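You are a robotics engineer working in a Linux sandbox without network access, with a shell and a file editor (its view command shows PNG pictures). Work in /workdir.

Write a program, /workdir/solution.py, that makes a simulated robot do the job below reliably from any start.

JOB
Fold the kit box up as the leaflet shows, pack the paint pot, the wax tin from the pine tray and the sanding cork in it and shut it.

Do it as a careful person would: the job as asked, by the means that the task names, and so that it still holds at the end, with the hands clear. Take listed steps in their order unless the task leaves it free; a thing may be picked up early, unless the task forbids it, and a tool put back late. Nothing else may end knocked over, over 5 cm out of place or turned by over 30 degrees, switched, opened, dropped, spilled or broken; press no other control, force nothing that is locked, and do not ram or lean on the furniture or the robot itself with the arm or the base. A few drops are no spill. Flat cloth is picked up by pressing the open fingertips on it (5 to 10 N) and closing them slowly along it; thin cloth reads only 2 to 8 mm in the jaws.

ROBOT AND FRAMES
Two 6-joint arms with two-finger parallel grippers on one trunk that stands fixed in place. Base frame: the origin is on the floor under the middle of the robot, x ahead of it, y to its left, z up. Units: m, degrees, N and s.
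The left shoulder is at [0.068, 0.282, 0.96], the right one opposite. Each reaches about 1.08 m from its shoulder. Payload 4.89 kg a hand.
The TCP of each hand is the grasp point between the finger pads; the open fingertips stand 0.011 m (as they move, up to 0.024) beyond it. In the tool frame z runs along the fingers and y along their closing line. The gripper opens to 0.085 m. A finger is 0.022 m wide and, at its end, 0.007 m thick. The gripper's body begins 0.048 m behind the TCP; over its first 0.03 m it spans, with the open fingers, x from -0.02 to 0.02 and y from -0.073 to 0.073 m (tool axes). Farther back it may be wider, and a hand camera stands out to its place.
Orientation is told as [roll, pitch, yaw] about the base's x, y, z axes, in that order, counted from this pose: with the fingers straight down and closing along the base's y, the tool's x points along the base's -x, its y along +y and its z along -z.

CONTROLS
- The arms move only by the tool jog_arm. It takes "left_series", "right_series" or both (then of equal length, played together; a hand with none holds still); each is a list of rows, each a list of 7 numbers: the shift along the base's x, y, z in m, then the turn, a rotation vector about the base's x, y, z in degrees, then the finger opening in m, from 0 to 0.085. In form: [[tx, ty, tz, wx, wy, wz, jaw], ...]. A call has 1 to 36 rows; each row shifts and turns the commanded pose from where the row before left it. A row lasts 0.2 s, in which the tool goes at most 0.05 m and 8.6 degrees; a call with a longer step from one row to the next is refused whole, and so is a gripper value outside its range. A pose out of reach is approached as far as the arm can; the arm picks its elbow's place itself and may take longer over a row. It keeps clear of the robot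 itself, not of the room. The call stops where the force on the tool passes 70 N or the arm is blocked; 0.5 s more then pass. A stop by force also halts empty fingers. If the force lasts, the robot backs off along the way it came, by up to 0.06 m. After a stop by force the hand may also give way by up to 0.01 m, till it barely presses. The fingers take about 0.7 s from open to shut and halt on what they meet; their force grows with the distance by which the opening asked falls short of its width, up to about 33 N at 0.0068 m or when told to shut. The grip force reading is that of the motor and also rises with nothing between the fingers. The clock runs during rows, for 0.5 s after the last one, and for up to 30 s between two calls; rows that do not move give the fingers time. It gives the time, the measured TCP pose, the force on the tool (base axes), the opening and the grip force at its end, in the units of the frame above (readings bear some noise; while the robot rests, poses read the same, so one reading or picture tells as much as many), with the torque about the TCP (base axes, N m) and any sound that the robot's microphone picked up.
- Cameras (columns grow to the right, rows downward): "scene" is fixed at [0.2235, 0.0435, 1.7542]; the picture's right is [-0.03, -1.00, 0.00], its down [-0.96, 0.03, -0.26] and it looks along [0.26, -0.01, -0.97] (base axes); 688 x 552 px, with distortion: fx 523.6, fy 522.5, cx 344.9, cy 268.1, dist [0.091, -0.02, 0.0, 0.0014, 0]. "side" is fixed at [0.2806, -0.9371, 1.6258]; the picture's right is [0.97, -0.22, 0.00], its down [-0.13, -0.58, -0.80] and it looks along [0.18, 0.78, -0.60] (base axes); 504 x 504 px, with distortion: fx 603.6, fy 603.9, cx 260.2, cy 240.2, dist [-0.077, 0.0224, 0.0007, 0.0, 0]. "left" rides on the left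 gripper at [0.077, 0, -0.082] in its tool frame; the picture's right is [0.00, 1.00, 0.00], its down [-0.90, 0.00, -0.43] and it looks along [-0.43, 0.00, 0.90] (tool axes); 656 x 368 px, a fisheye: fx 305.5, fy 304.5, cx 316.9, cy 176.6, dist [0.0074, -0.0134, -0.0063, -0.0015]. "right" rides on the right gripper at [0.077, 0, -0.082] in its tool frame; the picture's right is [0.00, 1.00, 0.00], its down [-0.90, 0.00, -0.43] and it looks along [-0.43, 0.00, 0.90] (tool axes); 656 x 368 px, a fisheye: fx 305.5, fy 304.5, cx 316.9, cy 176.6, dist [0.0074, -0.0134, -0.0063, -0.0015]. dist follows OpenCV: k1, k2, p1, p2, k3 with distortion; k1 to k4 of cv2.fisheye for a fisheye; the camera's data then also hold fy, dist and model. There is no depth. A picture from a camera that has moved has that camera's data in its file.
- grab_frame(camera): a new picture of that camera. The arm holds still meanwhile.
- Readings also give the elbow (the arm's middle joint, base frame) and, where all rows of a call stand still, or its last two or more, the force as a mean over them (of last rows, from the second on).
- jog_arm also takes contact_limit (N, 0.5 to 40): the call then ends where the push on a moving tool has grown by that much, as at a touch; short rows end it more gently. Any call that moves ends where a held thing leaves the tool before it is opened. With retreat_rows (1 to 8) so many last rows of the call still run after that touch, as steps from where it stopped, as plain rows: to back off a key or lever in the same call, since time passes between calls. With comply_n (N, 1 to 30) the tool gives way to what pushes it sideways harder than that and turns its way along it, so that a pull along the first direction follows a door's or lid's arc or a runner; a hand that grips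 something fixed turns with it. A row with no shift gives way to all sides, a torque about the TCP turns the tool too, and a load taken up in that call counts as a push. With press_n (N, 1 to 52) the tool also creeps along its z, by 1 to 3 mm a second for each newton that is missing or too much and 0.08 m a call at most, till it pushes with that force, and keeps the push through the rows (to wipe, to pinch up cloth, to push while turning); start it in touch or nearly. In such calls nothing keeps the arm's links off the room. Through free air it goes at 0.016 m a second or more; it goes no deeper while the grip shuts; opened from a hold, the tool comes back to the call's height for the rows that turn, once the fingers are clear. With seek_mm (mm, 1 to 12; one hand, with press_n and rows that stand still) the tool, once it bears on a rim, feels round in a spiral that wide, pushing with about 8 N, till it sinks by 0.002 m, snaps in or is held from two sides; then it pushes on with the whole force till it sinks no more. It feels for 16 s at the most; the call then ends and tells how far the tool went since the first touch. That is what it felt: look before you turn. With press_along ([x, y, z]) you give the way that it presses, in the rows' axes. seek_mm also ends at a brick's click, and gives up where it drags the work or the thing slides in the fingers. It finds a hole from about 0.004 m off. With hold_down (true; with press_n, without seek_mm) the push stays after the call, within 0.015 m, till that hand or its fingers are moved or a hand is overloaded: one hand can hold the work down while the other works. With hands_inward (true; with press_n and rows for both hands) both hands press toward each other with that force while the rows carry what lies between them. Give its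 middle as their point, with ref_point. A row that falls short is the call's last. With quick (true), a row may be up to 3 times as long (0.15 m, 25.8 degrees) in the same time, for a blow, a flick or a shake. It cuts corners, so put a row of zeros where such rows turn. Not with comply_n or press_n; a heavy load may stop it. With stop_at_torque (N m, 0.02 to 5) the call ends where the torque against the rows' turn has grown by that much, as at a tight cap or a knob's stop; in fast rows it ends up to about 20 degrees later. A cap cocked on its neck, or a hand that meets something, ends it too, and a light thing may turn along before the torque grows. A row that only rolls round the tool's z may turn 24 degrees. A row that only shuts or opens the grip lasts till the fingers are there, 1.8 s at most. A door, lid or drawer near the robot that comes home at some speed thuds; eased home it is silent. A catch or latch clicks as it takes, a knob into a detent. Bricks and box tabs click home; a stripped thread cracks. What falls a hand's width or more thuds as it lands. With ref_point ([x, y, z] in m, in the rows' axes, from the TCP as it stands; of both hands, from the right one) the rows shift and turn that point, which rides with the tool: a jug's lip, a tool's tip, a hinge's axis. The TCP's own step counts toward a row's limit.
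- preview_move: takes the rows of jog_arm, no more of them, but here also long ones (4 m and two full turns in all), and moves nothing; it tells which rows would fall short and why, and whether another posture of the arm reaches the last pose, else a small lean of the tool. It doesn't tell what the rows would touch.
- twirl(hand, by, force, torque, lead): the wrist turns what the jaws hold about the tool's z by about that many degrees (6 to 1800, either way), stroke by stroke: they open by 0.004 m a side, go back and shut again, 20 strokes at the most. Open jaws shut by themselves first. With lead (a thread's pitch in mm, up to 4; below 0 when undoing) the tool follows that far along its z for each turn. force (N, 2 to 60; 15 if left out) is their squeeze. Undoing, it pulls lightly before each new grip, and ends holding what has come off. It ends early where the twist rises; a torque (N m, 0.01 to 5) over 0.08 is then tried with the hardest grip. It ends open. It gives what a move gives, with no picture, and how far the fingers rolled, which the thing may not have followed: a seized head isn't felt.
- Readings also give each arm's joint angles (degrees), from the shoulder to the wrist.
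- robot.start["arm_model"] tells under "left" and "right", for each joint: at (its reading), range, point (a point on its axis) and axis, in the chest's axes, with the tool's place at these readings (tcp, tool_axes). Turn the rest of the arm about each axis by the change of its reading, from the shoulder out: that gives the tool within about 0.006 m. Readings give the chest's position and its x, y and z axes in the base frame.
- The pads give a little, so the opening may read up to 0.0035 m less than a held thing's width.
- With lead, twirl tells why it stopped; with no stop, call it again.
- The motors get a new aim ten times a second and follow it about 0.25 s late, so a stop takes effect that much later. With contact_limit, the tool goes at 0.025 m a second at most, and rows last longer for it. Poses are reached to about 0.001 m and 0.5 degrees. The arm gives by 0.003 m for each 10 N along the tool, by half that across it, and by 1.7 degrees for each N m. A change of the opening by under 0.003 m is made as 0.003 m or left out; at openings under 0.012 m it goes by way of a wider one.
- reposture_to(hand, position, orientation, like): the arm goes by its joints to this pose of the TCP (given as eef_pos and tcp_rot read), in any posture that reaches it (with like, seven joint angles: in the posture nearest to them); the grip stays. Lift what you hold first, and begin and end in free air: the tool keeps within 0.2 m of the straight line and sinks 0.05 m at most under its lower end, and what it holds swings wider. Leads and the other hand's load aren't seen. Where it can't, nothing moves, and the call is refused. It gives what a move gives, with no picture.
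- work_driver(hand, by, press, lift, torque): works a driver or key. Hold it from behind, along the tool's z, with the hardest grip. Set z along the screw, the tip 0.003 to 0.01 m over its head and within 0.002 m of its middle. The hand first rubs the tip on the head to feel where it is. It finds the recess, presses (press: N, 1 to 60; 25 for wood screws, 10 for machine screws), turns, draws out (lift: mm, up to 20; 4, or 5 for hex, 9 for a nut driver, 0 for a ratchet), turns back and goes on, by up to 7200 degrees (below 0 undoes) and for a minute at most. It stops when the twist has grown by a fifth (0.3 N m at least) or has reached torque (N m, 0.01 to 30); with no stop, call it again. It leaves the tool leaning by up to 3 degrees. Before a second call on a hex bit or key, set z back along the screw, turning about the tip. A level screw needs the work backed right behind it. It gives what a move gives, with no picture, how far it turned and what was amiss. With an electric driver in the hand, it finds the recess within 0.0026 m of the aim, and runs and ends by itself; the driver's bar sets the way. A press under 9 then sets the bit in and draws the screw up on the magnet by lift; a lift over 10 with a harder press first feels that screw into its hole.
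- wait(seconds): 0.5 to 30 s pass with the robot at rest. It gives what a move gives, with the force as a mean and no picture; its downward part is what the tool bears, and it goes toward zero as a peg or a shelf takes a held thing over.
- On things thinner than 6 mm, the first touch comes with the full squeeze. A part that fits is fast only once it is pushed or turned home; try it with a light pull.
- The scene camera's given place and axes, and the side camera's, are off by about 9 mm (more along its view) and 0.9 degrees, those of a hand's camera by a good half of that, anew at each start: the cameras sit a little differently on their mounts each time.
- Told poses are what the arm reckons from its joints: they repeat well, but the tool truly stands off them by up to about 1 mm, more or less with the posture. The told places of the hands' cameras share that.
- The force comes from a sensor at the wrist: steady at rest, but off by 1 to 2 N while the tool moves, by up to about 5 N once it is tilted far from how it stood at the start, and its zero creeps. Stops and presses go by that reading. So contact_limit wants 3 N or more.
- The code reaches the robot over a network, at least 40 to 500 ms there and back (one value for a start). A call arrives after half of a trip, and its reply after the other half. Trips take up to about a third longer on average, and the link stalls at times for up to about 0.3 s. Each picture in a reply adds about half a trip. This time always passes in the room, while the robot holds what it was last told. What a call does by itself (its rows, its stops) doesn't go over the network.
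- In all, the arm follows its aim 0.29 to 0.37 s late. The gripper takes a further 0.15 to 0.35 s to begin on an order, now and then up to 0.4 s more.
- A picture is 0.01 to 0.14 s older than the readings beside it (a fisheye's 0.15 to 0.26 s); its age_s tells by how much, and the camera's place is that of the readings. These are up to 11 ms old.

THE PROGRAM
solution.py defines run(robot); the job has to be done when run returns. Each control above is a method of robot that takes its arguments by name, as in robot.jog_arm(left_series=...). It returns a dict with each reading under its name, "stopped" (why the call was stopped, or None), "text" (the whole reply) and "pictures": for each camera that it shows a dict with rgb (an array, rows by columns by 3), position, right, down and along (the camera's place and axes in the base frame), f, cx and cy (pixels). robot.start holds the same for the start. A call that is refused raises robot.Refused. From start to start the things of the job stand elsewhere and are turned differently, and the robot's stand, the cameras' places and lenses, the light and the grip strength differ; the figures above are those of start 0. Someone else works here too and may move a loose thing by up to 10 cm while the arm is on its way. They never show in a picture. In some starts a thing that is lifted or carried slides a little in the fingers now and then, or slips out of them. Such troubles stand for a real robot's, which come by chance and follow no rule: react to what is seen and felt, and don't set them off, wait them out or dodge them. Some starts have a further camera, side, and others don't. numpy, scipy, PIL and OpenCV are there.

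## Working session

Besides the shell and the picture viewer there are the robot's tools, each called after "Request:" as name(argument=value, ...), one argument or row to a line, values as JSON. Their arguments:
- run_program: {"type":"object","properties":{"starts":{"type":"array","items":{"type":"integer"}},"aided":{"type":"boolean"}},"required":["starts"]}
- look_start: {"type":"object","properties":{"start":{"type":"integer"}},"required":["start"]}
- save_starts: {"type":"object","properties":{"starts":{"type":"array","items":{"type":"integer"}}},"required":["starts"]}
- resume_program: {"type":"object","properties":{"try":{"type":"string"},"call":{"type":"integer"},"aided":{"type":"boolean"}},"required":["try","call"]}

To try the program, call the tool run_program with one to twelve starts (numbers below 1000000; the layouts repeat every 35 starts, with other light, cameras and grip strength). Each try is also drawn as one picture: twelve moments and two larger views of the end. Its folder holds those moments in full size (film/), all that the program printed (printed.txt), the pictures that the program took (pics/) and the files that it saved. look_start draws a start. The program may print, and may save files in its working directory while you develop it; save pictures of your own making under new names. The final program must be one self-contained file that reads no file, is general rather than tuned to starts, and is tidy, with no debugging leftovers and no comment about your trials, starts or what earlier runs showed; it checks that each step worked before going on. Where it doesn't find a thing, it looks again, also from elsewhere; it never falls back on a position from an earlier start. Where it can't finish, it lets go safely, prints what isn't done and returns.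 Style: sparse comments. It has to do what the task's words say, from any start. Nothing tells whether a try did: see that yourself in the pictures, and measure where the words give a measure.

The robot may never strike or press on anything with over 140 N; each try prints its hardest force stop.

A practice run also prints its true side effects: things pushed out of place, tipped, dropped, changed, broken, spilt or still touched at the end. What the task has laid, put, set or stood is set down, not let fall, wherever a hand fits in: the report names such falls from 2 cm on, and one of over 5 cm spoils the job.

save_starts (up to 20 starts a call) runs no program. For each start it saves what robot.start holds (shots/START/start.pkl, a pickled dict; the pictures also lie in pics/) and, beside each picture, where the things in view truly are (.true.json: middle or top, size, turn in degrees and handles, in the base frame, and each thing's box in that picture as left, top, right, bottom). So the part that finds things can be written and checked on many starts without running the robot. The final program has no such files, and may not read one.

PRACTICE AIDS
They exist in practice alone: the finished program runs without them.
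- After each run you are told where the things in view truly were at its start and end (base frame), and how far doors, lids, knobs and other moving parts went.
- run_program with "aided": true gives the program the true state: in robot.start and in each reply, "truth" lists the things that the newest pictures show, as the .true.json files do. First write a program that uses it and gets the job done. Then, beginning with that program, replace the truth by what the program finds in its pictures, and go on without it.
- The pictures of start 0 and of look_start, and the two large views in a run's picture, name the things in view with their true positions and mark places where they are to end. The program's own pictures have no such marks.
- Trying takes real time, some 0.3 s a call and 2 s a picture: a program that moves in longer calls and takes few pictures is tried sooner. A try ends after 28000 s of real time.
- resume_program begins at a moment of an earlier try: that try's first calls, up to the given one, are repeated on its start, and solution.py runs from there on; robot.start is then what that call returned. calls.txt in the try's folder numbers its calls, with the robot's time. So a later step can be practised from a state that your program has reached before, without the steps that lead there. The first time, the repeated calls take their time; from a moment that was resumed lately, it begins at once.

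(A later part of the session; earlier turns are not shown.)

```bash
cd /workdir; cat p4.py dev.py
```

```text
    def measure_front(self):
        """Whether the tabs have clicked and the front wall stands; else its bend and its roll are measured."""
        self.arms.rise('right', 88)
        self.arms.move('right', [(V(-125, -50, 130), tool(yaw=70), 85)])
        view = self.view('right')
        rolled = fit([view], self.box.but(dict.fromkeys(WALLS, UPRIGHT)), (10, 4, 2))
        top = max(agreement([view], rolled.but(shift=u * rolled.axes[:, 0]), ['wall top'])[0] for u in span(-6, 6, 1))
        if self.arms.clicks and top > 0.52:
            self.box = rolled
            return True
        self.box = measure(view, self.box, {'front wall': span(0, 96, 2), 'inner wall': span(0, 182, 2)})
        return False

    def lift_front(self, roll):
        """Pushes the inner wall's edge back with an upright finger, which takes the front wall along."""
        arms, R = self.arms, tool()
        stages = [(0, angle) for angle in span(min(roll - 10, 40), 50, 8)]
        stages += [(angle, 50 + min(angle, 15)) for angle in span(0, 88, 6)[1:]]
        tips = [on_inner_wall(wall, roll, 52.7) - 14 * Z if wall + roll < 90 else on_inner_wall(wall, roll, 38)
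                for wall, roll in stages]
        tips = [tip + V(-TIP_X, PRY_V, 0) for tip in tips]
        first = tips[0] - 4 * X
        arms.move('right', [(tip, R, 0) for tip in [first * (1, 1, 0) + 90 * Z, first] + tips])
        arms.wait(2)
        arms.move('right', [(V(-110, PRY_V, 115), R, 0), (V(-150, PRY_V, 130), R, 0)])

    def roll_front(self, wall, roll):
        """Rolls the inner wall over into the box, and pinches it against the front wall."""
        arms = self.arms
        if roll < 85:
            tip, R, jaw = rolling(min(wall - 5, 40), np.clip(roll - 10, 15, 20), 40, 18, 85, 9)
            arms.move('right', [(tip + (-15, 0, 60), R, jaw), (tip, R, jaw)])
            stages = ((55, 25, 18), (70, 30, 18), (82, 35, 18), (88, 40, 18), (89, 50, 14), (89, 60, 10), (89, 75, 10))
            arms.move('right', [rolling(wall, roll, 40, lean, 85, 7) for wall, roll, lean in stages], 10)
        else:
            R = tool(180, 25, 90)
            way = [(V(u, ROLL_V, z) + 42.5 * ray(25), R, 85) for u, z in ((-128, 100), (-128, 36), (-71, 42))]
            arms.move('right', way, 12)
        way = [rolling(89, 90, 42, 10, 65)]
        way += [rolling(89, roll, np.interp(roll, (130, 140), (42, 36)), np.interp(roll, (100, 150), (10, 0)))
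                for roll in span(100, 168, 10)]
        arms.move('right', way + [(V(-66.8, ROLL_V, 22), tool(yaw=90), 0)], 5)
        self.expect({'front wall': 50, 'wall top': 27, 'inner wall': 69})

    def seat_tabs(self):
        """Presses the wall's top down while the pinch eases, so that the tabs go into their slots."""
        arms, R, pinch = self.arms, tool(90, 20, -90), V(-66.8, ROLL_V, 22)
        before = arms.clicks
        for depth in (48, 45, 45):
            if not 4 < arms.grip('right', (pinch, tool(yaw=90), 0)) < 10:
                raise Trouble('the front wall is not in the fingers')
            if arms.tip('left')[0] > -55:
                arms.rise('left', 90)
                arms.move('left', [(V(20, 50, 100), tool(90, 20, -120), 0), (V(-66.8, 40, 85), R, 0)])
            arms.move('left', [(V(-66.8, 40, 65), R, 0)])
            arms.move('left', [(V(-66.8, 40, depth), R, 0)], 2)
            arms.move('right', [(pinch - 8 * Z, tool(yaw=90), 0)] * 2, 2)
            arms.move('right', [(pinch - 8 * Z, tool(yaw=90), 15)] * 3)
            arms.move('left', [(V(-66.8, 40, 75), R, 0)])
            if arms.clicks >= before + 2:
                break
        arms.move('right', [(pinch - 8 * Z, tool(yaw=90), 26)] * 2)
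        self.stand_by('left')
        self.expect({('side', 1): 86, ('side', -1): 86})

    def lock_front(self):
        if self.box.bends['front wall'] < 80:
            self.place_for_walls(room=())
        self.stand_by('left')
        for _ in range(9):
            if self.measure_front():
                return
            wall, roll = self.box.bends['front wall'], self.box.bends['wall top'] + self.box.bends['inner wall']
            self.hold('left', 35, 10, tool(90, 15, -155))
            if wall > 25:
                self.roll_front(wall, roll)
                self.seat_tabs()
            elif roll > 20:
                self.lift_front(roll)
                self.expect({'front wall': 41})
            else:
                self.pry('right', V(-125, PRY_V, 0), -X, 55, tool(), 78)
                self.expect({'inner wall': 34})
        raise Trouble('the tabs did not lock')

    def crease_lid(self):
        """Sets the creases of the flap and the wings while the table still backs the lid."""
        arms = self.arms
        self.place((max(380, self.table.front + 90), 175), 0, [(330, -10), (205, -168), (205, 168)], self.tow)
        if self.box.bends['flap'] < 42:
            self.stand_by('right')
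            self.hold('left', 150, 32, tool(90, 20, -90))
            self.crease('right', 'flap', V(254.7, -10, 0), X, 45.3, tool(), 42, 98, 0.5)
        for s in (-1, 1):
            if self.box.bends['wing', s] < 84:
                worker, holder = HAND_AT[s], HAND_AT[-s]
                for hand in HANDS:
                    arms.rise(hand, 110)
                arms.move(worker, [(V(205, s * 150, 115), tool(yaw=-90 * s), 0)])
                self.hold(holder, 195, -s * 35, tool(-90 * s, 15, 90 * s))
                self.crease(worker, ('wing', s), V(205, s * 80, 0), s * Y, 46, tool(yaw=-90 * s), 84, 148, 6)

    def raise_back(self):
        """Swings the back wall and the lid up by the folded wing."""
        arms = self.arms
        for hand in HANDS:
            arms.rise(hand, 130)
        for top in (88, 89, 89, None):
            arms.move('right', [(V(130, -150, 200), tool(yaw=60), 85)])
            self.look('right', {'back wall': span(0, 80, 2)})
            wall, lid = self.box.bends['back wall'], self.box.bends['lid']
            if wall > 26:
                return self.stand_by('left')
            if not top:
                raise Trouble('the back wall does not stay up')
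            self.hold('left', -25, 30, tool(90, 15, -90), 25)
            arms.move('right', [on_wing(wall, lid, 30, 52)])
            arms.move('right', [on_wing(wall, lid, 30)], 20)
            if 0.7 < arms.grip('right', on_wing(wall, lid, 0)) < 5:
                arms.move('right', [on_wing(angle, lid - angle / 20, 0) for angle in span(wall, top, 4)])
                arms.wait(5)
                wall, lid = 54, lid - 2.7
                arms.move('right', [on_wing(angle, lid + 2.7 - angle / 20, 0) for angle in span(top, wall, 4)])
            arms.move('right', [on_wing(wall, lid, 30)] * 3 + [on_wing(wall, lid, 30, 55)])
            arms.move('right', [arms.here('right', (0, -80, 20))])
            self.expect({'back wall': 35})

    # ------------------------------------------------------------ packing

    def floor_at(self, place):
        """The height of what a thing at this place stands on."""
        return 4 if outside(self.table.tray, place) < 15 else CARD if self.in_box(place) else 0

    def in_box(self, place):
        return outside(PANELS['floor'].outline, self.box.local(V(*place, 0))[:2]) < -10

    def spot_item(self, item, view, near, around):
        _, place, _ = item.find(view, near, self.box.origin[2] + self.floor_at(near), around)
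        return item.find(view, place, self.box.origin[2] + self.floor_at(place), 10)

    def search_item(self, item):
        """Looks for a thing where it was last seen, then over the tray, the box and the table."""
        tray = self.table.tray
        along = heading(max(tray[1] - tray[0], tray[2] - tray[1], key=np.linalg.norm))
        stations = [(self.places.get(item, tray.mean(0)), wrap(along + 90, 180)), (tray.mean(0), wrap(along, 180)),
                    (self.box.origin[:2], 0)]
        stations += [(V(self.table.front + x, y), 0) for y in (30, -170) for x in (110, 310)]
        self.arms.rise('right', 130)
        for near, yaw in stations:
            self.arms.move('right', [self.in_base(*(near + flat_turn(yaw) @ V(-10, 0)), 170, yaw)])
            view = self.view('right')
            found = {other: self.spot_item(other, view, near, 170) for other in ITEMS}
            self.places.update({other: place for other, (score, place, _) in found.items() if score > 0.5})
            if found[item][0] > 0.5:
                return found[item][1:]
        raise Trouble(f'the {item.name} was not found')

    def grasp_yaw(self, item, place, yaw):
        """The hand's turn that leaves the fingers most room."""
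        if not item.rim:
            return wrap(yaw, 180)
        others = np.array([at for other, at in self.places.items() if other is not item] + [place + 500])

        def room(yaw):
            fingers = place + np.outer((1, -1), flat_turn(yaw)[:, 1]) * (item.width / 2 + 14)
            gap = np.linalg.norm(fingers[:, None] - others, axis=2).min()
            walls = -outside(PANELS['floor'].outline, self.box.local(np.c_[fingers, (0, 0)])[:, :2]).max()
            return min(gap, 62, walls + 40 if self.in_box(place) else 62) - 0.02 * abs(yaw)

        return max(np.arange(-90, 91, 5), key=room)

    def pick(self, item, place, yaw):
        """Takes the thing, after a last look from close above. True if it is in the fingers."""
        arms, wide = self.arms, item.width + (12 if self.in_box(place) else 20)
        for _ in range(4):
            arms.move('right', [self.in_base(*place, 80, self.grasp_yaw(item, place, yaw), 85)])
            score, seen, yaw = self.spot_item(item, self.view('right'), place, 60)
            if score < 0.5:
                return False
            place, moved = seen, np.linalg.norm(seen - place)
            self.places[item] = place
            if moved < 10:
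                break
        floor = self.floor_at(place)
        tip, R, _ = self.in_base(*place, floor + 9.5, self.grasp_yaw(item, place, yaw))
        arms.move('right', [(tip + (60 if self.in_box(place) else 24) * Z, R, wide)])
        if not arms.move('right', [(tip, R, wide)], 5, contact_limit=6):
            if -5 < arms.grip('right', (tip, R, item.width - 8)) - item.width < 3:
                return True
        arms.move('right', [arms.here('right', jaw=wide)] * 3)
        return False

    def set_down(self, item):
        arms = self.arms
        arms.carrying = False
        arms.move('right', [arms.here('right', -Z * (arms.tip('right')[2] - 4))], 4, contact_limit=4)
        arms.move('right', [arms.here('right', 0.6 * Z, item.width + 7)] * 3)
        arms.move('right', [arms.here('right', 85 * Z)], 25)

    def carry(self, item):
        """Carries the thing low, over the side wall and down to its spot; on trouble it is put back."""
        arms, jaw = self.arms, item.width - 8
        start, R, _ = arms.here('right')
        low = [(start + 38 * Z, R, jaw), (V(0, -140, 50), tool(), jaw)] if start[1] < -140 else [(start + 70 * Z, R, jaw)]
        over = (item.spot + 82 * Z, tool(), jaw)
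        arms.carrying = True
        try:
            arms.move('right', low + [(low[-1][0] * (1, 1, 0) + 82 * Z, tool(), jaw), over], 25)
            self.look('right')
            arms.move('right', [over, (item.spot + 36 * Z, tool(), jaw)], 15)
        except Trouble:
            arms.carrying = False
            arms.wait(1)
            if arms.opening('right') < item.width - 6:
                print(f'The {item.name} left the fingers; looking for it.')
                self.places[item] = arms.pose('right')[0][:2]
                return
            arms.rise('right', 82)
            arms.move('right', [(start * (1, 1, 0) + 82 * Z, R, jaw), (start + 25 * Z, R, jaw)], 25)
            self.set_down(item)
            raise
        self.places[item] = arms.pose('right')[0][:2]
        self.set_down(item)

    def is_packed(self, item):
        """Whether the thing lies flat on the box's floor, clear of where the wings and the flap come down."""
        for u, yaw in ((10, 0), (-15, 40)):
            self.arms.move('right', [(V(u, 0, 140), tool(yaw=yaw), 85)])
            score, place, _ = item.find(self.look('right'), self.box.origin[:2], self.box.origin[2] + CARD, 70)
            if score > 0.45:
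                self.places[item] = place
                return np.linalg.norm(self.box.local(V(*place, 0))[:2] - item.spot[:2]) < 9
        return False

    def pack(self):
        self.stand_by('left')
        for item in ITEMS:
            for _ in range(6):
                if item in self.places and self.in_box(self.places[item]) and self.is_packed(item):
                    break
                if self.pick(item, *self.search_item(item)):
                    self.carry(item)
            else:
                raise Trouble(f'the {item.name} is not packed')

    # ------------------------------------------------------------ shutting

    def lid_slope(self):
        arms = self.arms
        arms.rise('left', 170)
        arms.move('left', [(V(-90, 0, 200), tool(), 85)])
        self.look('left', {'lid': span(16, 184, 1), 'flap': span(36, 100, 2)})
        return self.box.bends['back wall'] + self.box.bends['lid']

    def shut(self):
        """Pushes the lid over from behind while the other hand first steadies the box, then guides the flap in."""
        arms = self.arms
        if self.box.bends['back wall'] < 70:
            self.place((max(430, self.table.front + 110), 175), -90, [(135, -85), (135, 85)], self.tow)
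        for _ in range(4):
            slope = self.lid_slope()
            if slope > 176:
                return self.park()
            first = np.clip(slope - 6, 25, 150)
            tip, R, _ = behind_lid(first)
            arms.rise('right', 200)
            if slope < 137:
                steady = tool(180, 30)
                arms.move('left', [(V(-90, 0, 120), steady, 70), (V(-67, 0, 64), steady, 70)])
                arms.press('left', [(V(-67, 0, 64), steady, 70)] * 5, 18)
                arms.move('right', [(V(tip[0] + 50, 0, 200), R, 0), (tip + (50, 0, 50), R, 0), (tip + 25 * X, R, 0)])
                arms.move('right', [behind_lid(angle) for angle in span(first, 137, 5)], 20)
                arms.move('left', [(V(-78, 0, 68), steady, 70), (V(-125, 0, 100), steady, 70)])
            else:
                arms.move('right', [(tip + (40, 0, 110), R, 0), (tip + (10, 0, 20), R, 0)])
            arms.move('left', [(V(-135, 0, 140), tool(), 0)])
            arms.move('right', [behind_lid(angle) for angle in span(max(first, 137), 150, 3)], 8)
            tip, R, _ = on_flap(150, 40, 5)
            arms.move('left', [(tip + (-3, 0, 18), R, 0)])
            arms.move('left', [on_flap(150, bend, 5) for bend in span(40, 112, 6)], 6)
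            slopes = span(150, 168, 2)
            guiding = [on_flap(angle, np.interp(angle, (158, 168), (112, 104)), 5 + (angle - 150) / 2) for angle in slopes]
            arms.go({'left': guiding, 'right': [behind_lid(angle) for angle in slopes]}, 3)
            arms.move('left', [arms.here('left', (-35, 0, 10))], 8)
            arms.move('right', [behind_lid(angle) for angle in span(168, 182, 2)], 3)
            arms.wait(10)
            arms.move('right', [arms.here('right', (4, 0, 12))], 4)
            arms.move('right', [arms.here('right', (120, 0, 110))])
            self.expect({'back wall': UPRIGHT, 'lid': 91, 'flap': 88})
        raise Trouble('the lid does not stay shut')

    # ------------------------------------------------------------ after trouble

    def let_go(self):
        """Opens a pinch, draws both hands straight back, the one that holds down last, and parks them."""
        arms = self.arms
        for hand in sorted(HANDS, key=lambda hand: arms.force(hand)[2]):
            arms.resync(hand)
            jaw = arms.opening(hand)
            if jaw > 0.7:
                arms.move(hand, [arms.here(hand, jaw=60 if jaw < 25 else min(jaw + 14, 85))] * 6)
            tip, R, jaw = arms.here(hand)
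            with suppress(Trouble):
                arms.move(hand, [(tip - 50 * R[:, 2], R, jaw)], 10)
        self.park()

    def recover(self):
        self.let_go()
        known = self.box
        try:
            self.locate()
        except Trouble:
            self.box = known


def run(robot):
    job = Job(robot)
    steps = [('finding the box', job.survey), ('laying it out', job.lay_out), ('raising the sides', job.raise_sides),
             ('turning the ears in', job.turn_ears_in), ('locking the front wall', job.lock_front),
             ('folding the flap and wings', job.crease_lid), ('raising the back wall', job.raise_back),
             ('packing', job.pack), ('shutting the lid', job.shut)]
    for i, (what, step) in enumerate(steps):
        for attempt in range(4):
            try:
                if attempt:
                    job.recover()
                step()
                break
            except Trouble as trouble:
                print(f'Trouble with {what}: {trouble}')
        else:
            try:
                job.let_go()
            except Trouble as trouble:
                print(f'Trouble with letting go: {trouble}')
            print('Not done: ' + ', '.join(name for name, _ in steps[i:]) + '.')
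            return
    print('The box is folded, packed and shut.')


# ================= dev only
import pickle,time,traceback
np.set_printoptions(suppress=True,precision=1,linewidth=200)
NAMES={'kit box '+k:v for k,v in {'front wall':'front wall','wall top':'wall top','inner wall':'inner wall','back wall':'back wall','lid':'lid','lid flap':'flap'}.items()}
for s_,w in((1,'left'),(-1,'right')):
    NAMES[f'kit box {w} side']=('side',s_); NAMES[f'kit box {w} lid wing']=('wing',s_)
    NAMES[f'kit box {w} back ear']=('ear',s_,1); NAMES[f'kit box {w} front ear']=('ear',s_,-1)
SCANS={}
_look=Job.look
def look(self,hand,scans=()):
    SCANS.update(dict(scans))
    try: return _look(self,hand,scans)
    finally: SCANS.clear()
Job.look=look
def short(n): return n.replace(' wall','').replace('wall ','') if isinstance(n,str) else n[0][0]+'RL'[n[1]>0]+('fb'[n[2]>0] if len(n)>2 else '')
TRUE={}; LOG=dict(n=0,job=None,views=0)
_call=Arms.call
def call(self,control,**k):
    r=_call(self,control,**k); LOG['n']+=1
    tr=r.get('truth')
    if tr:
        for t in (tr['things'] if isinstance(tr,dict) else tr): TRUE[t['name']]=dict(t,at=LOG['n'])
    extra=[l for l in r['text'].split('\n') if l.startswith('heard')]
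    st=r.get('stopped') or ''
    if extra or (st and 'changed by' not in st and 'left the tool' not in st): say(control,st[:110],extra)
    return r
Arms.call=call
def say(*a):
    with open('log.txt','a') as f: print(f"[{LOG['n']} {LOG['job'].arms.reading['time_s']:.0f}s]",*a,file=f)
def true_box():
    t=TRUE.get('kit box') or TRUE.get('kit box inside')
    if not t: return None
    return Box((*(1000*np.array(t.get('centre') or t['top'])[:2]),740),t['yaw']+90,{NAMES[k]:v['now'] for k,v in TRUE.items() if k in NAMES})
def report(job,what):
    b,t=job.box,true_box(); s=f'{what} {b.origin[0]:.0f},{b.origin[1]:.0f},{wrap(b.yaw):.0f}'
    if t: s+=f' err {(b.origin-t.origin)[0]:.1f},{(b.origin-t.origin)[1]:.1f},{wrap(b.yaw-t.yaw):.1f}'
    for n in PANELS:
        e=b.bends[n]; tv=t.bends[n] if t else e
        if (abs(e-LOG.get(n,0))>4 or abs(e-tv)>5) and not (b.locked and n in WALLS): s+=f' {short(n)}={e:.0f}'+(f'({tv:.0f})' if t else ''); LOG[n]=e
    say(s)
_view=Job.view
def view(self,camera):
    v=_view(self,camera); t=true_box(); LOG['views']+=1
    pickle.dump(dict(camera=camera,pic=v.lens,mount=v.mount,clear=v.clear>0.5,box=(self.box.origin,self.box.yaw,self.box.bends),true=t and (t.origin,t.yaw,t.bends),things=dict(TRUE),scans=dict(SCANS),by=traceback.extract_stack()[-2].name),open(f"v{LOG['n']:03d}.pkl",'wb'))
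    return v
Job.view=view
def traced(name,after):
    if not hasattr(Job,name): return
    f=getattr(Job,name)
    def g(self,*a,**k):
        LOG['job']=self
        try: r=f(self,*a,**k)
        except Trouble as e:
            if not getattr(e,'told',0): say('TROUBLE in',name,e,'tips',self.arms.tip('left'),self.arms.tip('right'),'open',round(self.arms.opening('left'),1),round(self.arms.opening('right'),1),[l[:200] for l in self.arms.reading['text'].split('\n') if 'out of reach' in l]); e.told=1
            raise
        after(self,name,a); return r
    setattr(Job,name,g)
def state(j,name,a):
    say('==',name); t=j.table
    pickle.dump(dict(n=LOG['n'],box=(j.box.origin.tolist(),j.box.yaw,j.box.bends),mounts={k:v.tolist() for k,v in j.mounts.items()},table=(float(t.front),[x.tolist() for x in t.far],t.tray.tolist())),open(f'state_{name}.pkl','wb'))
for n in('look','overlook'): traced(n,lambda j,n,a:report(j,n[:4]+a[0][0]))
traced('calibrate',lambda j,n,a:(report(j,'calib'),say(a[0],j.mounts[a[0]].round(1),'z',j.box.origin[2].round(1))))
for n in('survey','lay_out','raise_sides','turn_ears_in','lock_front','crease_lid','raise_back','pack','shut'): traced(n,state)
traced('spot_item',lambda j,n,a:None)
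def packed(j,n,a):
    it=a[0]; t=TRUE.get(it.name); say(n,it.name,j.places.get(it),'true',t and (1000*np.array(t['centre']),t.get('tilt')),'open',round(j.arms.opening('right'),1))
for n in('pick','is_packed'): traced(n,packed)
for n in('pry','hold','drag','tow','fold_ear','lift_front','roll_front','seat_tabs','carry'): traced(n,lambda j,n,a:None)
_init=Job.__init__
def init(self,robot): _init(self,robot); LOG['job']=self
Job.__init__=init
for n in('recover','let_go','locate'): traced(n,lambda j,n,a:say('--',n))
def resumed(robot,S):
    j=Job(robot); LOG['n']=S['n']; j.arms.clicks=2*(S['box'][2]['front wall']==UPRIGHT); j.box=Box(*S['box']); j.mounts={k:np.array(v) for k,v in S['mounts'].items()}
    f,far,tr=S['table']; j.table=Table(f,[np.array(x) for x in far],np.array(tr))
    for h in HANDS: j.arms.resync(h)
    return j
```

```bash
cd /workdir; ls runs/054_start7025 | head; cat runs/054_start7025/printed.txt; cut -c1-230 runs/054_start7025/calls.txt | head -80
```

```text
calls.txt
film
film.png
pics
printed.txt
solution.py
Trouble with laying it out: the hand fell short by 25 mm
Trouble with laying it out: the hand fell short by 34 mm
Trouble with laying it out: the hand fell short by 31 mm
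Trouble with laying it out: the hand fell short by 19 mm
Not done: laying it out, raising the sides, turning the ears in, locking the front wall, folding the flap and wings, raising the back wall, packing, shutting the lid.
1 3.6 s jog_arm
2 3.9 s grab_frame
3 6.6 s jog_arm
4 8.3 s jog_arm
5 9.5 s wait
6 9.8 s grab_frame
7 13.1 s jog_arm
8 16.2 s jog_arm
9 18.5 s jog_arm
10 20.1 s jog_arm
11 21.3 s wait
12 21.5 s grab_frame
13 24.4 s jog_arm
14 25.6 s wait
15 25.9 s grab_frame
16 28.9 s jog_arm
17 30.2 s wait
18 30.4 s grab_frame
19 33.5 s jog_arm
20 34.7 s wait
21 34.9 s grab_frame
22 38.0 s jog_arm
23 39.3 s wait
24 39.5 s grab_frame
25 42.6 s jog_arm
26 43.8 s wait
27 44.0 s grab_frame
28 48.4 s jog_arm
29 48.6 s grab_frame
30 51.0 s jog_arm
31 51.2 s grab_frame
32 52.5 s jog_arm
33 54.2 s jog_arm
34 55.5 s wait
35 55.7 s grab_frame
36 58.5 s jog_arm
37 59.8 s jog_arm
38 63.1 s jog_arm
39 65.0 s jog_arm
40 73.2 s jog_arm
41 76.1 s jog_arm
42 77.4 s jog_arm
43 78.7 s jog_arm
44 80.2 s jog_arm
45 83.5 s jog_arm
46 84.8 s wait
47 85.0 s grab_frame
48 88.0 s jog_arm
49 89.1 s jog_arm
50 94.2 s jog_arm
51 95.5 s wait
52 95.7 s grab_frame
53 98.5 s jog_arm
54 99.6 s jog_arm
55 101.7 s jog_arm
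56 102.8 s jog_arm
57 103.9 s jog_arm
58 106.0 s jog_arm
59 108.0 s jog_arm
60 113.7 s jog_arm
61 115.0 s jog_arm
62 115.2 s grab_frame
63 118.0 s jog_arm
64 119.9 s jog_arm
65 121.1 s wait
66 121.4 s grab_frame
67 124.3 s jog_arm
68 125.4 s jog_arm
69 130.5 s jog_arm
70 131.8 s wait
71 132.0 s grab_frame
72 134.5 s jog_arm
73 135.6 s jog_arm
74 137.7 s jog_arm
75 139.6 s jog_arm
76 141.8 s jog_arm
77 143.9 s jog_arm
78 149.2 s jog_arm
79 150.5 s jog_arm
80 150.7 s grab_frame
```

```bash
cd /workdir; ls runs/054_start7014 runs/054_start7014/film; ls runs/054_start7014/pics | tr '\n' ' '; cat runs/054_start7014/printed.txt; cat full.sh mk.sh st.py an.py
```

```text
runs/054_start7014:
calls.txt
film
film.png
pics
printed.txt
solution.py

runs/054_start7014/film:
00_0s.png
01_35s.png
02_51s.png
03_90s.png
04_134s.png
05_173s.png
06_242s.png
07_307s.png
08_418s.png
09_576s.png
10_611s.png
11_699s.png
000_left.json 000_left.png 000_right.json 000_right.png 000_scene.json 000_scene.png 000_side.json 000_side.png 002_scene.json 002_scene.png 007_left.json 007_left.png 015_left.json 015_left.png 018_left.json 018_left.png 022_left.json 022_left.png 026_left.json 026_left.png 029_left.json 029_left.png 033_left.json 033_left.png 036_scene.json 036_scene.png 038_scene.json 038_scene.png 042_left.json 042_left.png 056_left.json 056_left.png 063_right.json 063_right.png 067_right.json 067_right.png 070_right.json 070_right.png 074_right.json 074_right.png 078_right.json 078_right.png 081_right.json 081_right.png 095_left.json 095_left.png 109_left.json 109_left.png 118_left.json 118_left.png 132_right.json 132_right.png 144_right.json 144_right.png 153_right.json 153_right.png 164_right.json 164_right.png 185_right.json 185_right.png 197_left.json 197_left.png 217_left.json 217_left.png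 220_scene.json 220_scene.png 224_left.json 224_left.png 235_left.json 235_left.png 241_right.json 241_right.png 258_right.json 258_right.png 265_right.json 265_right.png 277_scene.json 277_scene.png 281_left.json 281_left.png 287_right.json 287_right.png 305_scene.json 305_scene.png 309_left.json 309_left.png 315_right.json 315_right.png 331_scene.json 331_scene.png 335_left.json 335_left.png 341_right.json 341_right.png Trouble with locking the front wall: the front wall is not in the fingers
Trouble with locking the front wall: the front wall is not in the fingers
Trouble with locking the front wall: the front wall is not in the fingers
Trouble with locking the front wall: the front wall is not in the fingers
Not done: locking the front wall, folding the flap and wings, raising the back wall, packing, shutting the lid.
#!/bin/sh
cat p1.py p2.py p3.py p4.py dev.py > solution.py; python3 -c "import ast;ast.parse(open('solution.py').read())"
#!/bin/sh
cat p1.py p2.py p3.py p4.py dev.py s.py e.py > solution.py 2>/dev/null; python3 -c "import ast;ast.parse(open('solution.py').read())"
import sys,pickle,glob
d=glob.glob(f'runs/{sys.argv[1]}*')[0]; S=pickle.load(open(f'{d}/state_{sys.argv[2]}.pkl','rb'))
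import numpy as np
S['box']=(S['box'][0],float(S['box'][1]),{k:float(v) for k,v in S['box'][2].items()})
open('s.py','w').write('S='+repr(S)+'\n'); print(d.split('/')[1],'call',S['n'])
import pickle,glob,sys
exec(open('p1.py').read())
np.set_printoptions(suppress=True,precision=2,linewidth=200)
def load(f):
    d=pickle.load(open(f,'rb')); v=View(d['camera'],d['pic'],d['mount'].copy()); v.clear=d['clear'].astype(np.float32); v.d=d; return v
def draw(v,box,scale=2,reach=2):
    im=cv2.resize(v.rgb,None,fx=scale,fy=scale,interpolation=cv2.INTER_CUBIC); e=Edges(v,box); g,t=e.match(reach)
    for p,s,tt in zip(e.pixels,e.seen,t):
        if s: cv2.circle(im,tuple((((p+.5)*scale-.5)*16).round().astype(int)),12,(255,0,0) if tt>.3 else (0,0,255),-1,cv2.LINE_AA,4)
    return im
def save(name,ims,cols=1):
    rows=[np.hstack(ims[i:i+cols]) for i in range(0,len(ims),cols)]
    cv2.imwrite(name,np.vstack(rows)[...,::-1])
```

View /workdir/runs/054_start7025/film.png

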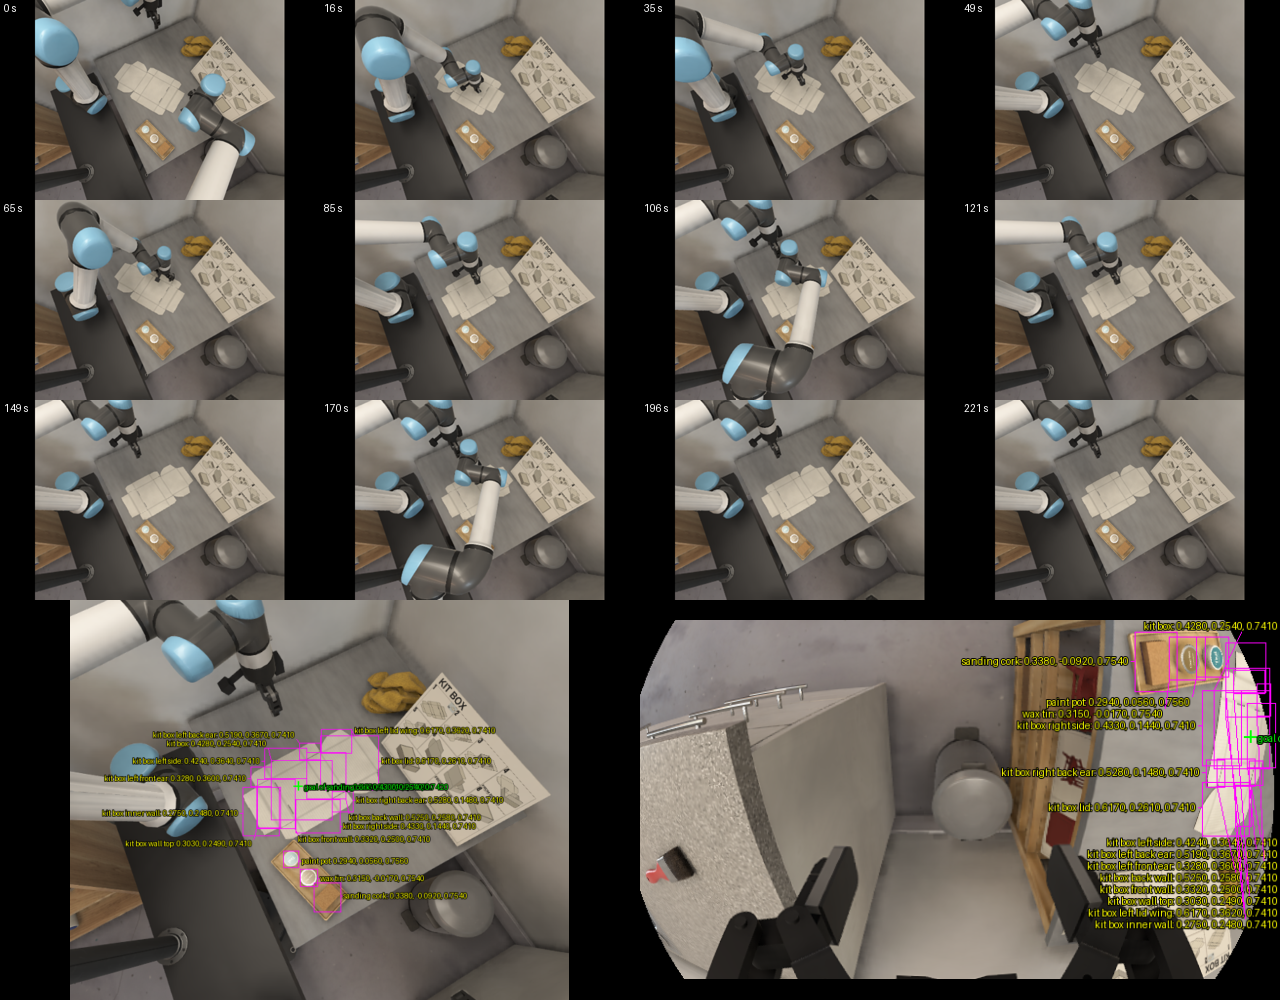

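View /workdir/runs/054_start7014/film.png

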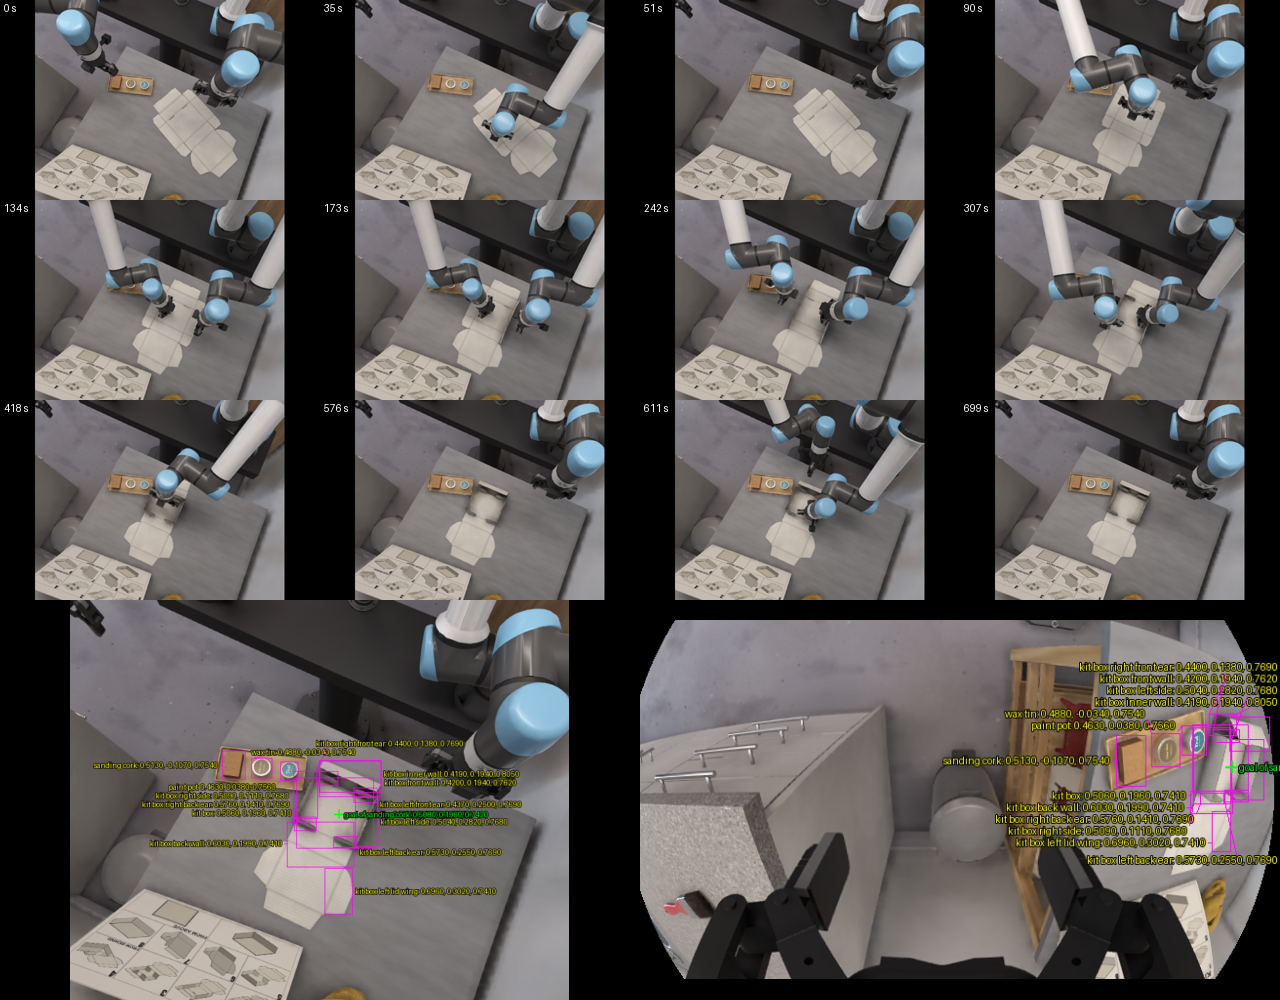

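```bash
cd /workdir; sed -n 205,300p runs/054_start7014/calls.txt | tr '\n' ';' ; ./full.sh
```

```text
205 441.8 s jog_arm;206 443.8 s jog_arm;207 445.2 s jog_arm;208 446.3 s jog_arm;209 449.6 s jog_arm;210 451.6 s jog_arm;211 453.4 s jog_arm;212 454.6 s jog_arm;213 458.1 s jog_arm;214 460.6 s jog_arm;215 461.7 s jog_arm;216 464.4 s jog_arm;217 465.8 s wait;218 466.0 s grab_frame;219 474.3 s jog_arm;220 477.1 s wait;221 479.0 s jog_arm;222 480.1 s jog_arm;223 482.8 s jog_arm;224 484.0 s wait;225 484.3 s grab_frame;226 487.4 s jog_arm;227 491.5 s jog_arm;228 496.6 s jog_arm;229 498.3 s jog_arm;230 500.4 s jog_arm;231 502.6 s jog_arm;232 504.5 s jog_arm;233 506.8 s jog_arm;234 512.9 s jog_arm;235 515.1 s jog_arm;236 515.5 s grab_frame;237 518.1 s jog_arm;238 521.4 s jog_arm;239 522.8 s wait;240 523.1 s grab_frame;241 525.9 s jog_arm;242 528.2 s jog_arm;243 529.4 s jog_arm;244 533.9 s jog_arm;245 535.1 s wait;246 535.4 s grab_frame;247 537.3 s jog_arm;248 542.8 s jog_arm;249 544.8 s jog_arm;250 546.3 s jog_arm;251 548.4 s jog_arm;252 552.5 s jog_arm;253 557.9 s jog_arm;254 559.7 s jog_arm;255 561.8 s jog_arm;256 563.8 s jog_arm;257 566.6 s jog_arm;258 567.7 s jog_arm;259 570.0 s jog_arm;260 576.0 s jog_arm;261 578.2 s jog_arm;262 578.6 s grab_frame;263 581.2 s jog_arm;264 583.7 s jog_arm;265 585.0 s wait;266 585.3 s grab_frame;267 587.3 s jog_arm;268 589.6 s jog_arm;269 590.7 s jog_arm;270 595.2 s jog_arm;271 596.4 s wait;272 596.7 s grab_frame;273 598.6 s jog_arm;274 604.1 s jog_arm;275 606.0 s jog_arm;276 607.4 s jog_arm;277 608.9 s jog_arm;278 611.0 s jog_arm;279 615.1 s jog_arm;280 619.8 s jog_arm;281 621.9 s jog_arm;282 624.0 s jog_arm;283 626.9 s jog_arm;284 629.3 s jog_arm;285 635.4 s jog_arm;286 636.9 s jog_arm;287 637.2 s grab_frame;288 639.8 s jog_arm;289 643.1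 s jog_arm;290 644.4 s wait;291 644.7 s grab_frame;292 646.7 s jog_arm;293 649.9 s jog_arm;294 651.0 s jog_arm;295 656.4 s jog_arm;296 657.6 s wait;297 657.9 s grab_frame;298 659.7 s jog_arm;299 665.4 s jog_arm;300 667.3 s jog_arm;
```

Request:
run_program(
  starts=[7014,7025],
  aided=true,
)

```text
start 7014: the program ran to its end; ended at 1051 s after 502 calls; force stops 0; side effects: none; picture: runs/055_start7014/film.png
truly, at the start (base frame, m): kit box middle [0.54, 0.322, 0.741], turned -23.0 degrees; paint pot middle [0.463, 0.038, 0.756], turned -161.0 degrees; kit box inside top [0.54, 0.324, 0.742], turned -23.0 degrees; wax tin middle [0.488, -0.034, 0.754], turned -161.0 degrees; sanding cork middle [0.513, -0.107, 0.754], turned -161.0 degrees; pine tray middle [0.488, -0.036, 0.746], turned -161.0 degrees; kit box left side middle [0.438, 0.366, 0.741], turned to -0.0 degrees (shut 90.0, open 0.0); kit box left front ear middle [0.401, 0.277, 0.741], turned to -0.0 degrees (shut 90.0, open 0.0); kit box front wall middle [0.501, 0.234, 0.741], turned to -0.0 degrees (shut 90.0, open 0.0); kit box left back ear middle [0.477, 0.454, 0.741], turned to 0.0 degrees (shut 90.0, open 0.0); kit box back wall middle [0.578, 0.411, 0.741], turned to -0.0 degrees (shut 90.0, open 0.0); kit box wall top middle [0.49, 0.208, 0.741], turned to -0.0 degrees (shut 90.0, open 0.0); kit box inner wall middle [0.479, 0.181, 0.741], turned to 0.0 degrees (shut 90.0, open 0.0); kit box right side middle [0.641, 0.279, 0.741], turned to -0.0 degrees (shut 90.0, open 0.0); kit box right front ear middle [0.602, 0.19, 0.741], turned to -0.0 degrees (shut 90.0, open 0.0); kit box right back ear middle [0.678, 0.367, 0.741], turned to 0.0 degrees (shut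 90.0, open 0.0)
truly, at the end (base frame, m): kit box middle [0.444, 0.181, 0.741], turned -180.0 degrees; kit box inside top [0.444, 0.18, 0.742], turned -180.0 degrees; sanding cork middle [0.413, 0.181, 0.752], turned 90.0 degrees; kit box wall top middle [0.444, 0.248, 0.794], turned to 85.0 degrees (shut 90.0, open 0.0); kit box lid flap middle [0.444, 0.242, 0.772], turned to 87.7 degrees (shut 90.0, open 0.0); kit box front wall middle [0.444, 0.251, 0.768], turned to 89.5 degrees (shut 90.0, open 0.0); kit box inner wall middle [0.444, 0.245, 0.768], turned to 94.2 degrees (shut 90.0, open 0.0); kit box right front ear middle [0.39, 0.248, 0.768], turned to 89.6 degrees (shut 90.0, open 0.0); kit box left front ear middle [0.499, 0.248, 0.768], turned to 89.6 degrees (shut 90.0, open 0.0); kit box lid middle [0.444, 0.175, 0.794], turned to 92.2 degrees (shut 90.0, open 0.0); kit box right lid wing middle [0.363, 0.179, 0.774], turned to 88.0 degrees (shut 90.0, open 0.0); kit box right side middle [0.36, 0.181, 0.768], turned to 89.2 degrees (shut 90.0, open 0.0); kit box left lid wing middle [0.525, 0.179, 0.774], turned to 88.0 degrees (shut 90.0, open 0.0); kit box left side middle [0.528, 0.181, 0.768], turned to 89.2 degrees (shut 90.0, open 0.0); kit box back wall middle [0.444, 0.11, 0.768], turned to 87.7 degrees (shut 90.0, open 0.0); kit box left back ear middle [0.5, 0.113, 0.768], turned to 89.5 degrees (shut 90.0, open 0.0)
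truly, parts that move: kit box left side turns from 90 (shut) to 0 (open) degrees: -0 at the start, -0 to 144.5 on the way, 89.2 at the end; kit box left front ear turns from 90 (shut) to 0 (open) degrees: -0 at the start, -13.8 to 156.1 on the way, 89.6 at the end; kit box front wall turns from 90 (shut) to 0 (open) degrees: -0 at the start, -0 to 90.5 on the way, 89.5 at the end; kit box left back ear turns from 90 (shut) to 0 (open) degrees: 0 at the start, -13.7 to 154 on the way, 89.5 at the end; kit box back wall turns from 90 (shut) to 0 (open) degrees: -0 at the start, -1.3 to 90.5 on the way, 87.7 at the end; kit box wall top turns from 90 (shut) to 0 (open) degrees: -0 at the start, -0 to 89.5 on the way, 85 at the end; kit box inner wall turns from 90 (shut) to 0 (open) degrees: 0 at the start, 0 to 127.5 on the way, 94.2 at the end; kit box right side turns from 90 (shut) to 0 (open) degrees: -0 at the start, -0 to 145.8 on the way, 89.2 at the end
The box is folded, packed and shut.

start 7025: the program ran to its end; ended at 221 s after 116 calls; force stops 0; side effects: none; picture: runs/055_start7025/film.png
truly, at the start (base frame, m): kit box middle [0.474, 0.264, 0.741], turned 30.0 degrees; paint pot middle [0.294, 0.056, 0.756], turned -163.0 degrees; kit box inside top [0.473, 0.265, 0.742], turned 30.0 degrees; wax tin middle [0.315, -0.017, 0.754], turned -163.0 degrees; sanding cork middle [0.338, -0.092, 0.754], turned -163.0 degrees; kit box inner wall middle [0.551, 0.131, 0.741], turned to 0.0 degrees (shut 90.0, open 0.0); kit box wall top middle [0.537, 0.156, 0.741], turned to -0.0 degrees (shut 90.0, open 0.0); kit box left front ear middle [0.428, 0.125, 0.741], turned to -0.0 degrees (shut 90.0, open 0.0); kit box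 right lid wing middle [0.464, 0.481, 0.741], turned to 0.0 degrees (shut 90.0, open 0.0); kit box front wall middle [0.523, 0.181, 0.741], turned to -0.0 degrees (shut 90.0, open 0.0); kit box right back ear middle [0.521, 0.402, 0.741], turned to 0.0 degrees (shut 90.0, open 0.0); box leaflet middle [0.853, 0.063, 0.873], turned -89.0 degrees; pine tray middle [0.316, -0.019, 0.746], turned -163.0 degrees; kit box right side middle [0.569, 0.319, 0.741], turned to -0.0 degrees (shut 90.0, open 0.0); kit box right front ear middle [0.617, 0.236, 0.741], turned to -0.0 degrees (shut 90.0, open 0.0); kit box lid middle [0.379, 0.427, 0.741], turned to 0.0 degrees (shut 90.0, open 0.0)
truly, at the end (base frame, m): kit box middle [0.426, 0.253, 0.741], turned -87.0 degrees; paint pot middle [0.294, 0.056, 0.756], turned -163.0 degrees; kit box inside top [0.427, 0.253, 0.742], turned -87.0 degrees; wax tin middle [0.315, -0.017, 0.754], turned -163.0 degrees; sanding cork middle [0.338, -0.092, 0.754], turned -163.0 degrees; kit box left side middle [0.42, 0.363, 0.741], turned to 0.0 degrees (shut 90.0, open 0.0); kit box left back ear middle [0.515, 0.368, 0.741], turned to 0.0 degrees (shut 90.0, open 0.0); kit box left front ear middle [0.324, 0.358, 0.741], turned to 0.0 degrees (shut 90.0, open 0.0); kit box back wall middle [0.522, 0.259, 0.741], turned to -0.0 degrees (shut 90.0, open 0.0); kit box front wall middle [0.33, 0.248, 0.741], turned to 0.1 degrees (shut 90.0, open 0.0); kit box left lid wing middle [0.612, 0.364, 0.741], turned to 0.0 degrees (shut 90.0, open 0.0); kit box wall top middle [0.301, 0.246, 0.741], turned to -0.0 degrees (shut 90.0, open 0.0); kit box inner wall middle [0.273, 0.245, 0.741], turned to -0.0 degrees (shut 90.0, open 0.0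); kit box lid middle [0.614, 0.264, 0.741], turned to 0.0 degrees (shut 90.0, open 0.0); kit box right side middle [0.432, 0.143, 0.741], turned to -0.0 degrees (shut 90.0, open 0.0); kit box right back ear middle [0.527, 0.149, 0.741], turned to 0.1 degrees (shut 90.0, open 0.0)
truly, parts that move: kit box inner wall turns from 90 (shut) to 0 (open) degrees: 0 at the start, 0 to 0 on the way, -0 at the end; kit box wall top turns from 90 (shut) to 0 (open) degrees: -0 at the start, -0 to -0 on the way, -0 at the end; kit box left front ear turns from 90 (shut) to 0 (open) degrees: -0 at the start, -0 to -0 on the way, 0 at the end; kit box right lid wing turns from 90 (shut) to 0 (open) degrees: 0 at the start, 0 to 0 on the way, 0 at the end; kit box front wall turns from 90 (shut) to 0 (open) degrees: -0 at the start, -0 to 0.1 on the way, 0.1 at the end; kit box right back ear turns from 90 (shut) to 0 (open) degrees: 0 at the start, 0 to 0.1 on the way, 0.1 at the end; kit box right side turns from 90 (shut) to 0 (open) degrees: -0 at the start, -0 to -0 on the way, -0 at the end; kit box right front ear turns from 90 (shut) to 0 (open) degrees: -0 at the start, -0 to -0 on the way, 0 at the end
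Trouble with laying it out: the hand fell short by 30 mm
Trouble with laying it out: the hand fell short by 31 mm
Trouble with laying it out: the hand fell short by 32 mm
Trouble with laying it out: the hand fell short by 23 mm
Not done: laying it out, raising the sides, turning the ears in, locking the front wall, folding the flap and wings, raising the back wall, packing, shutting the lid.
```

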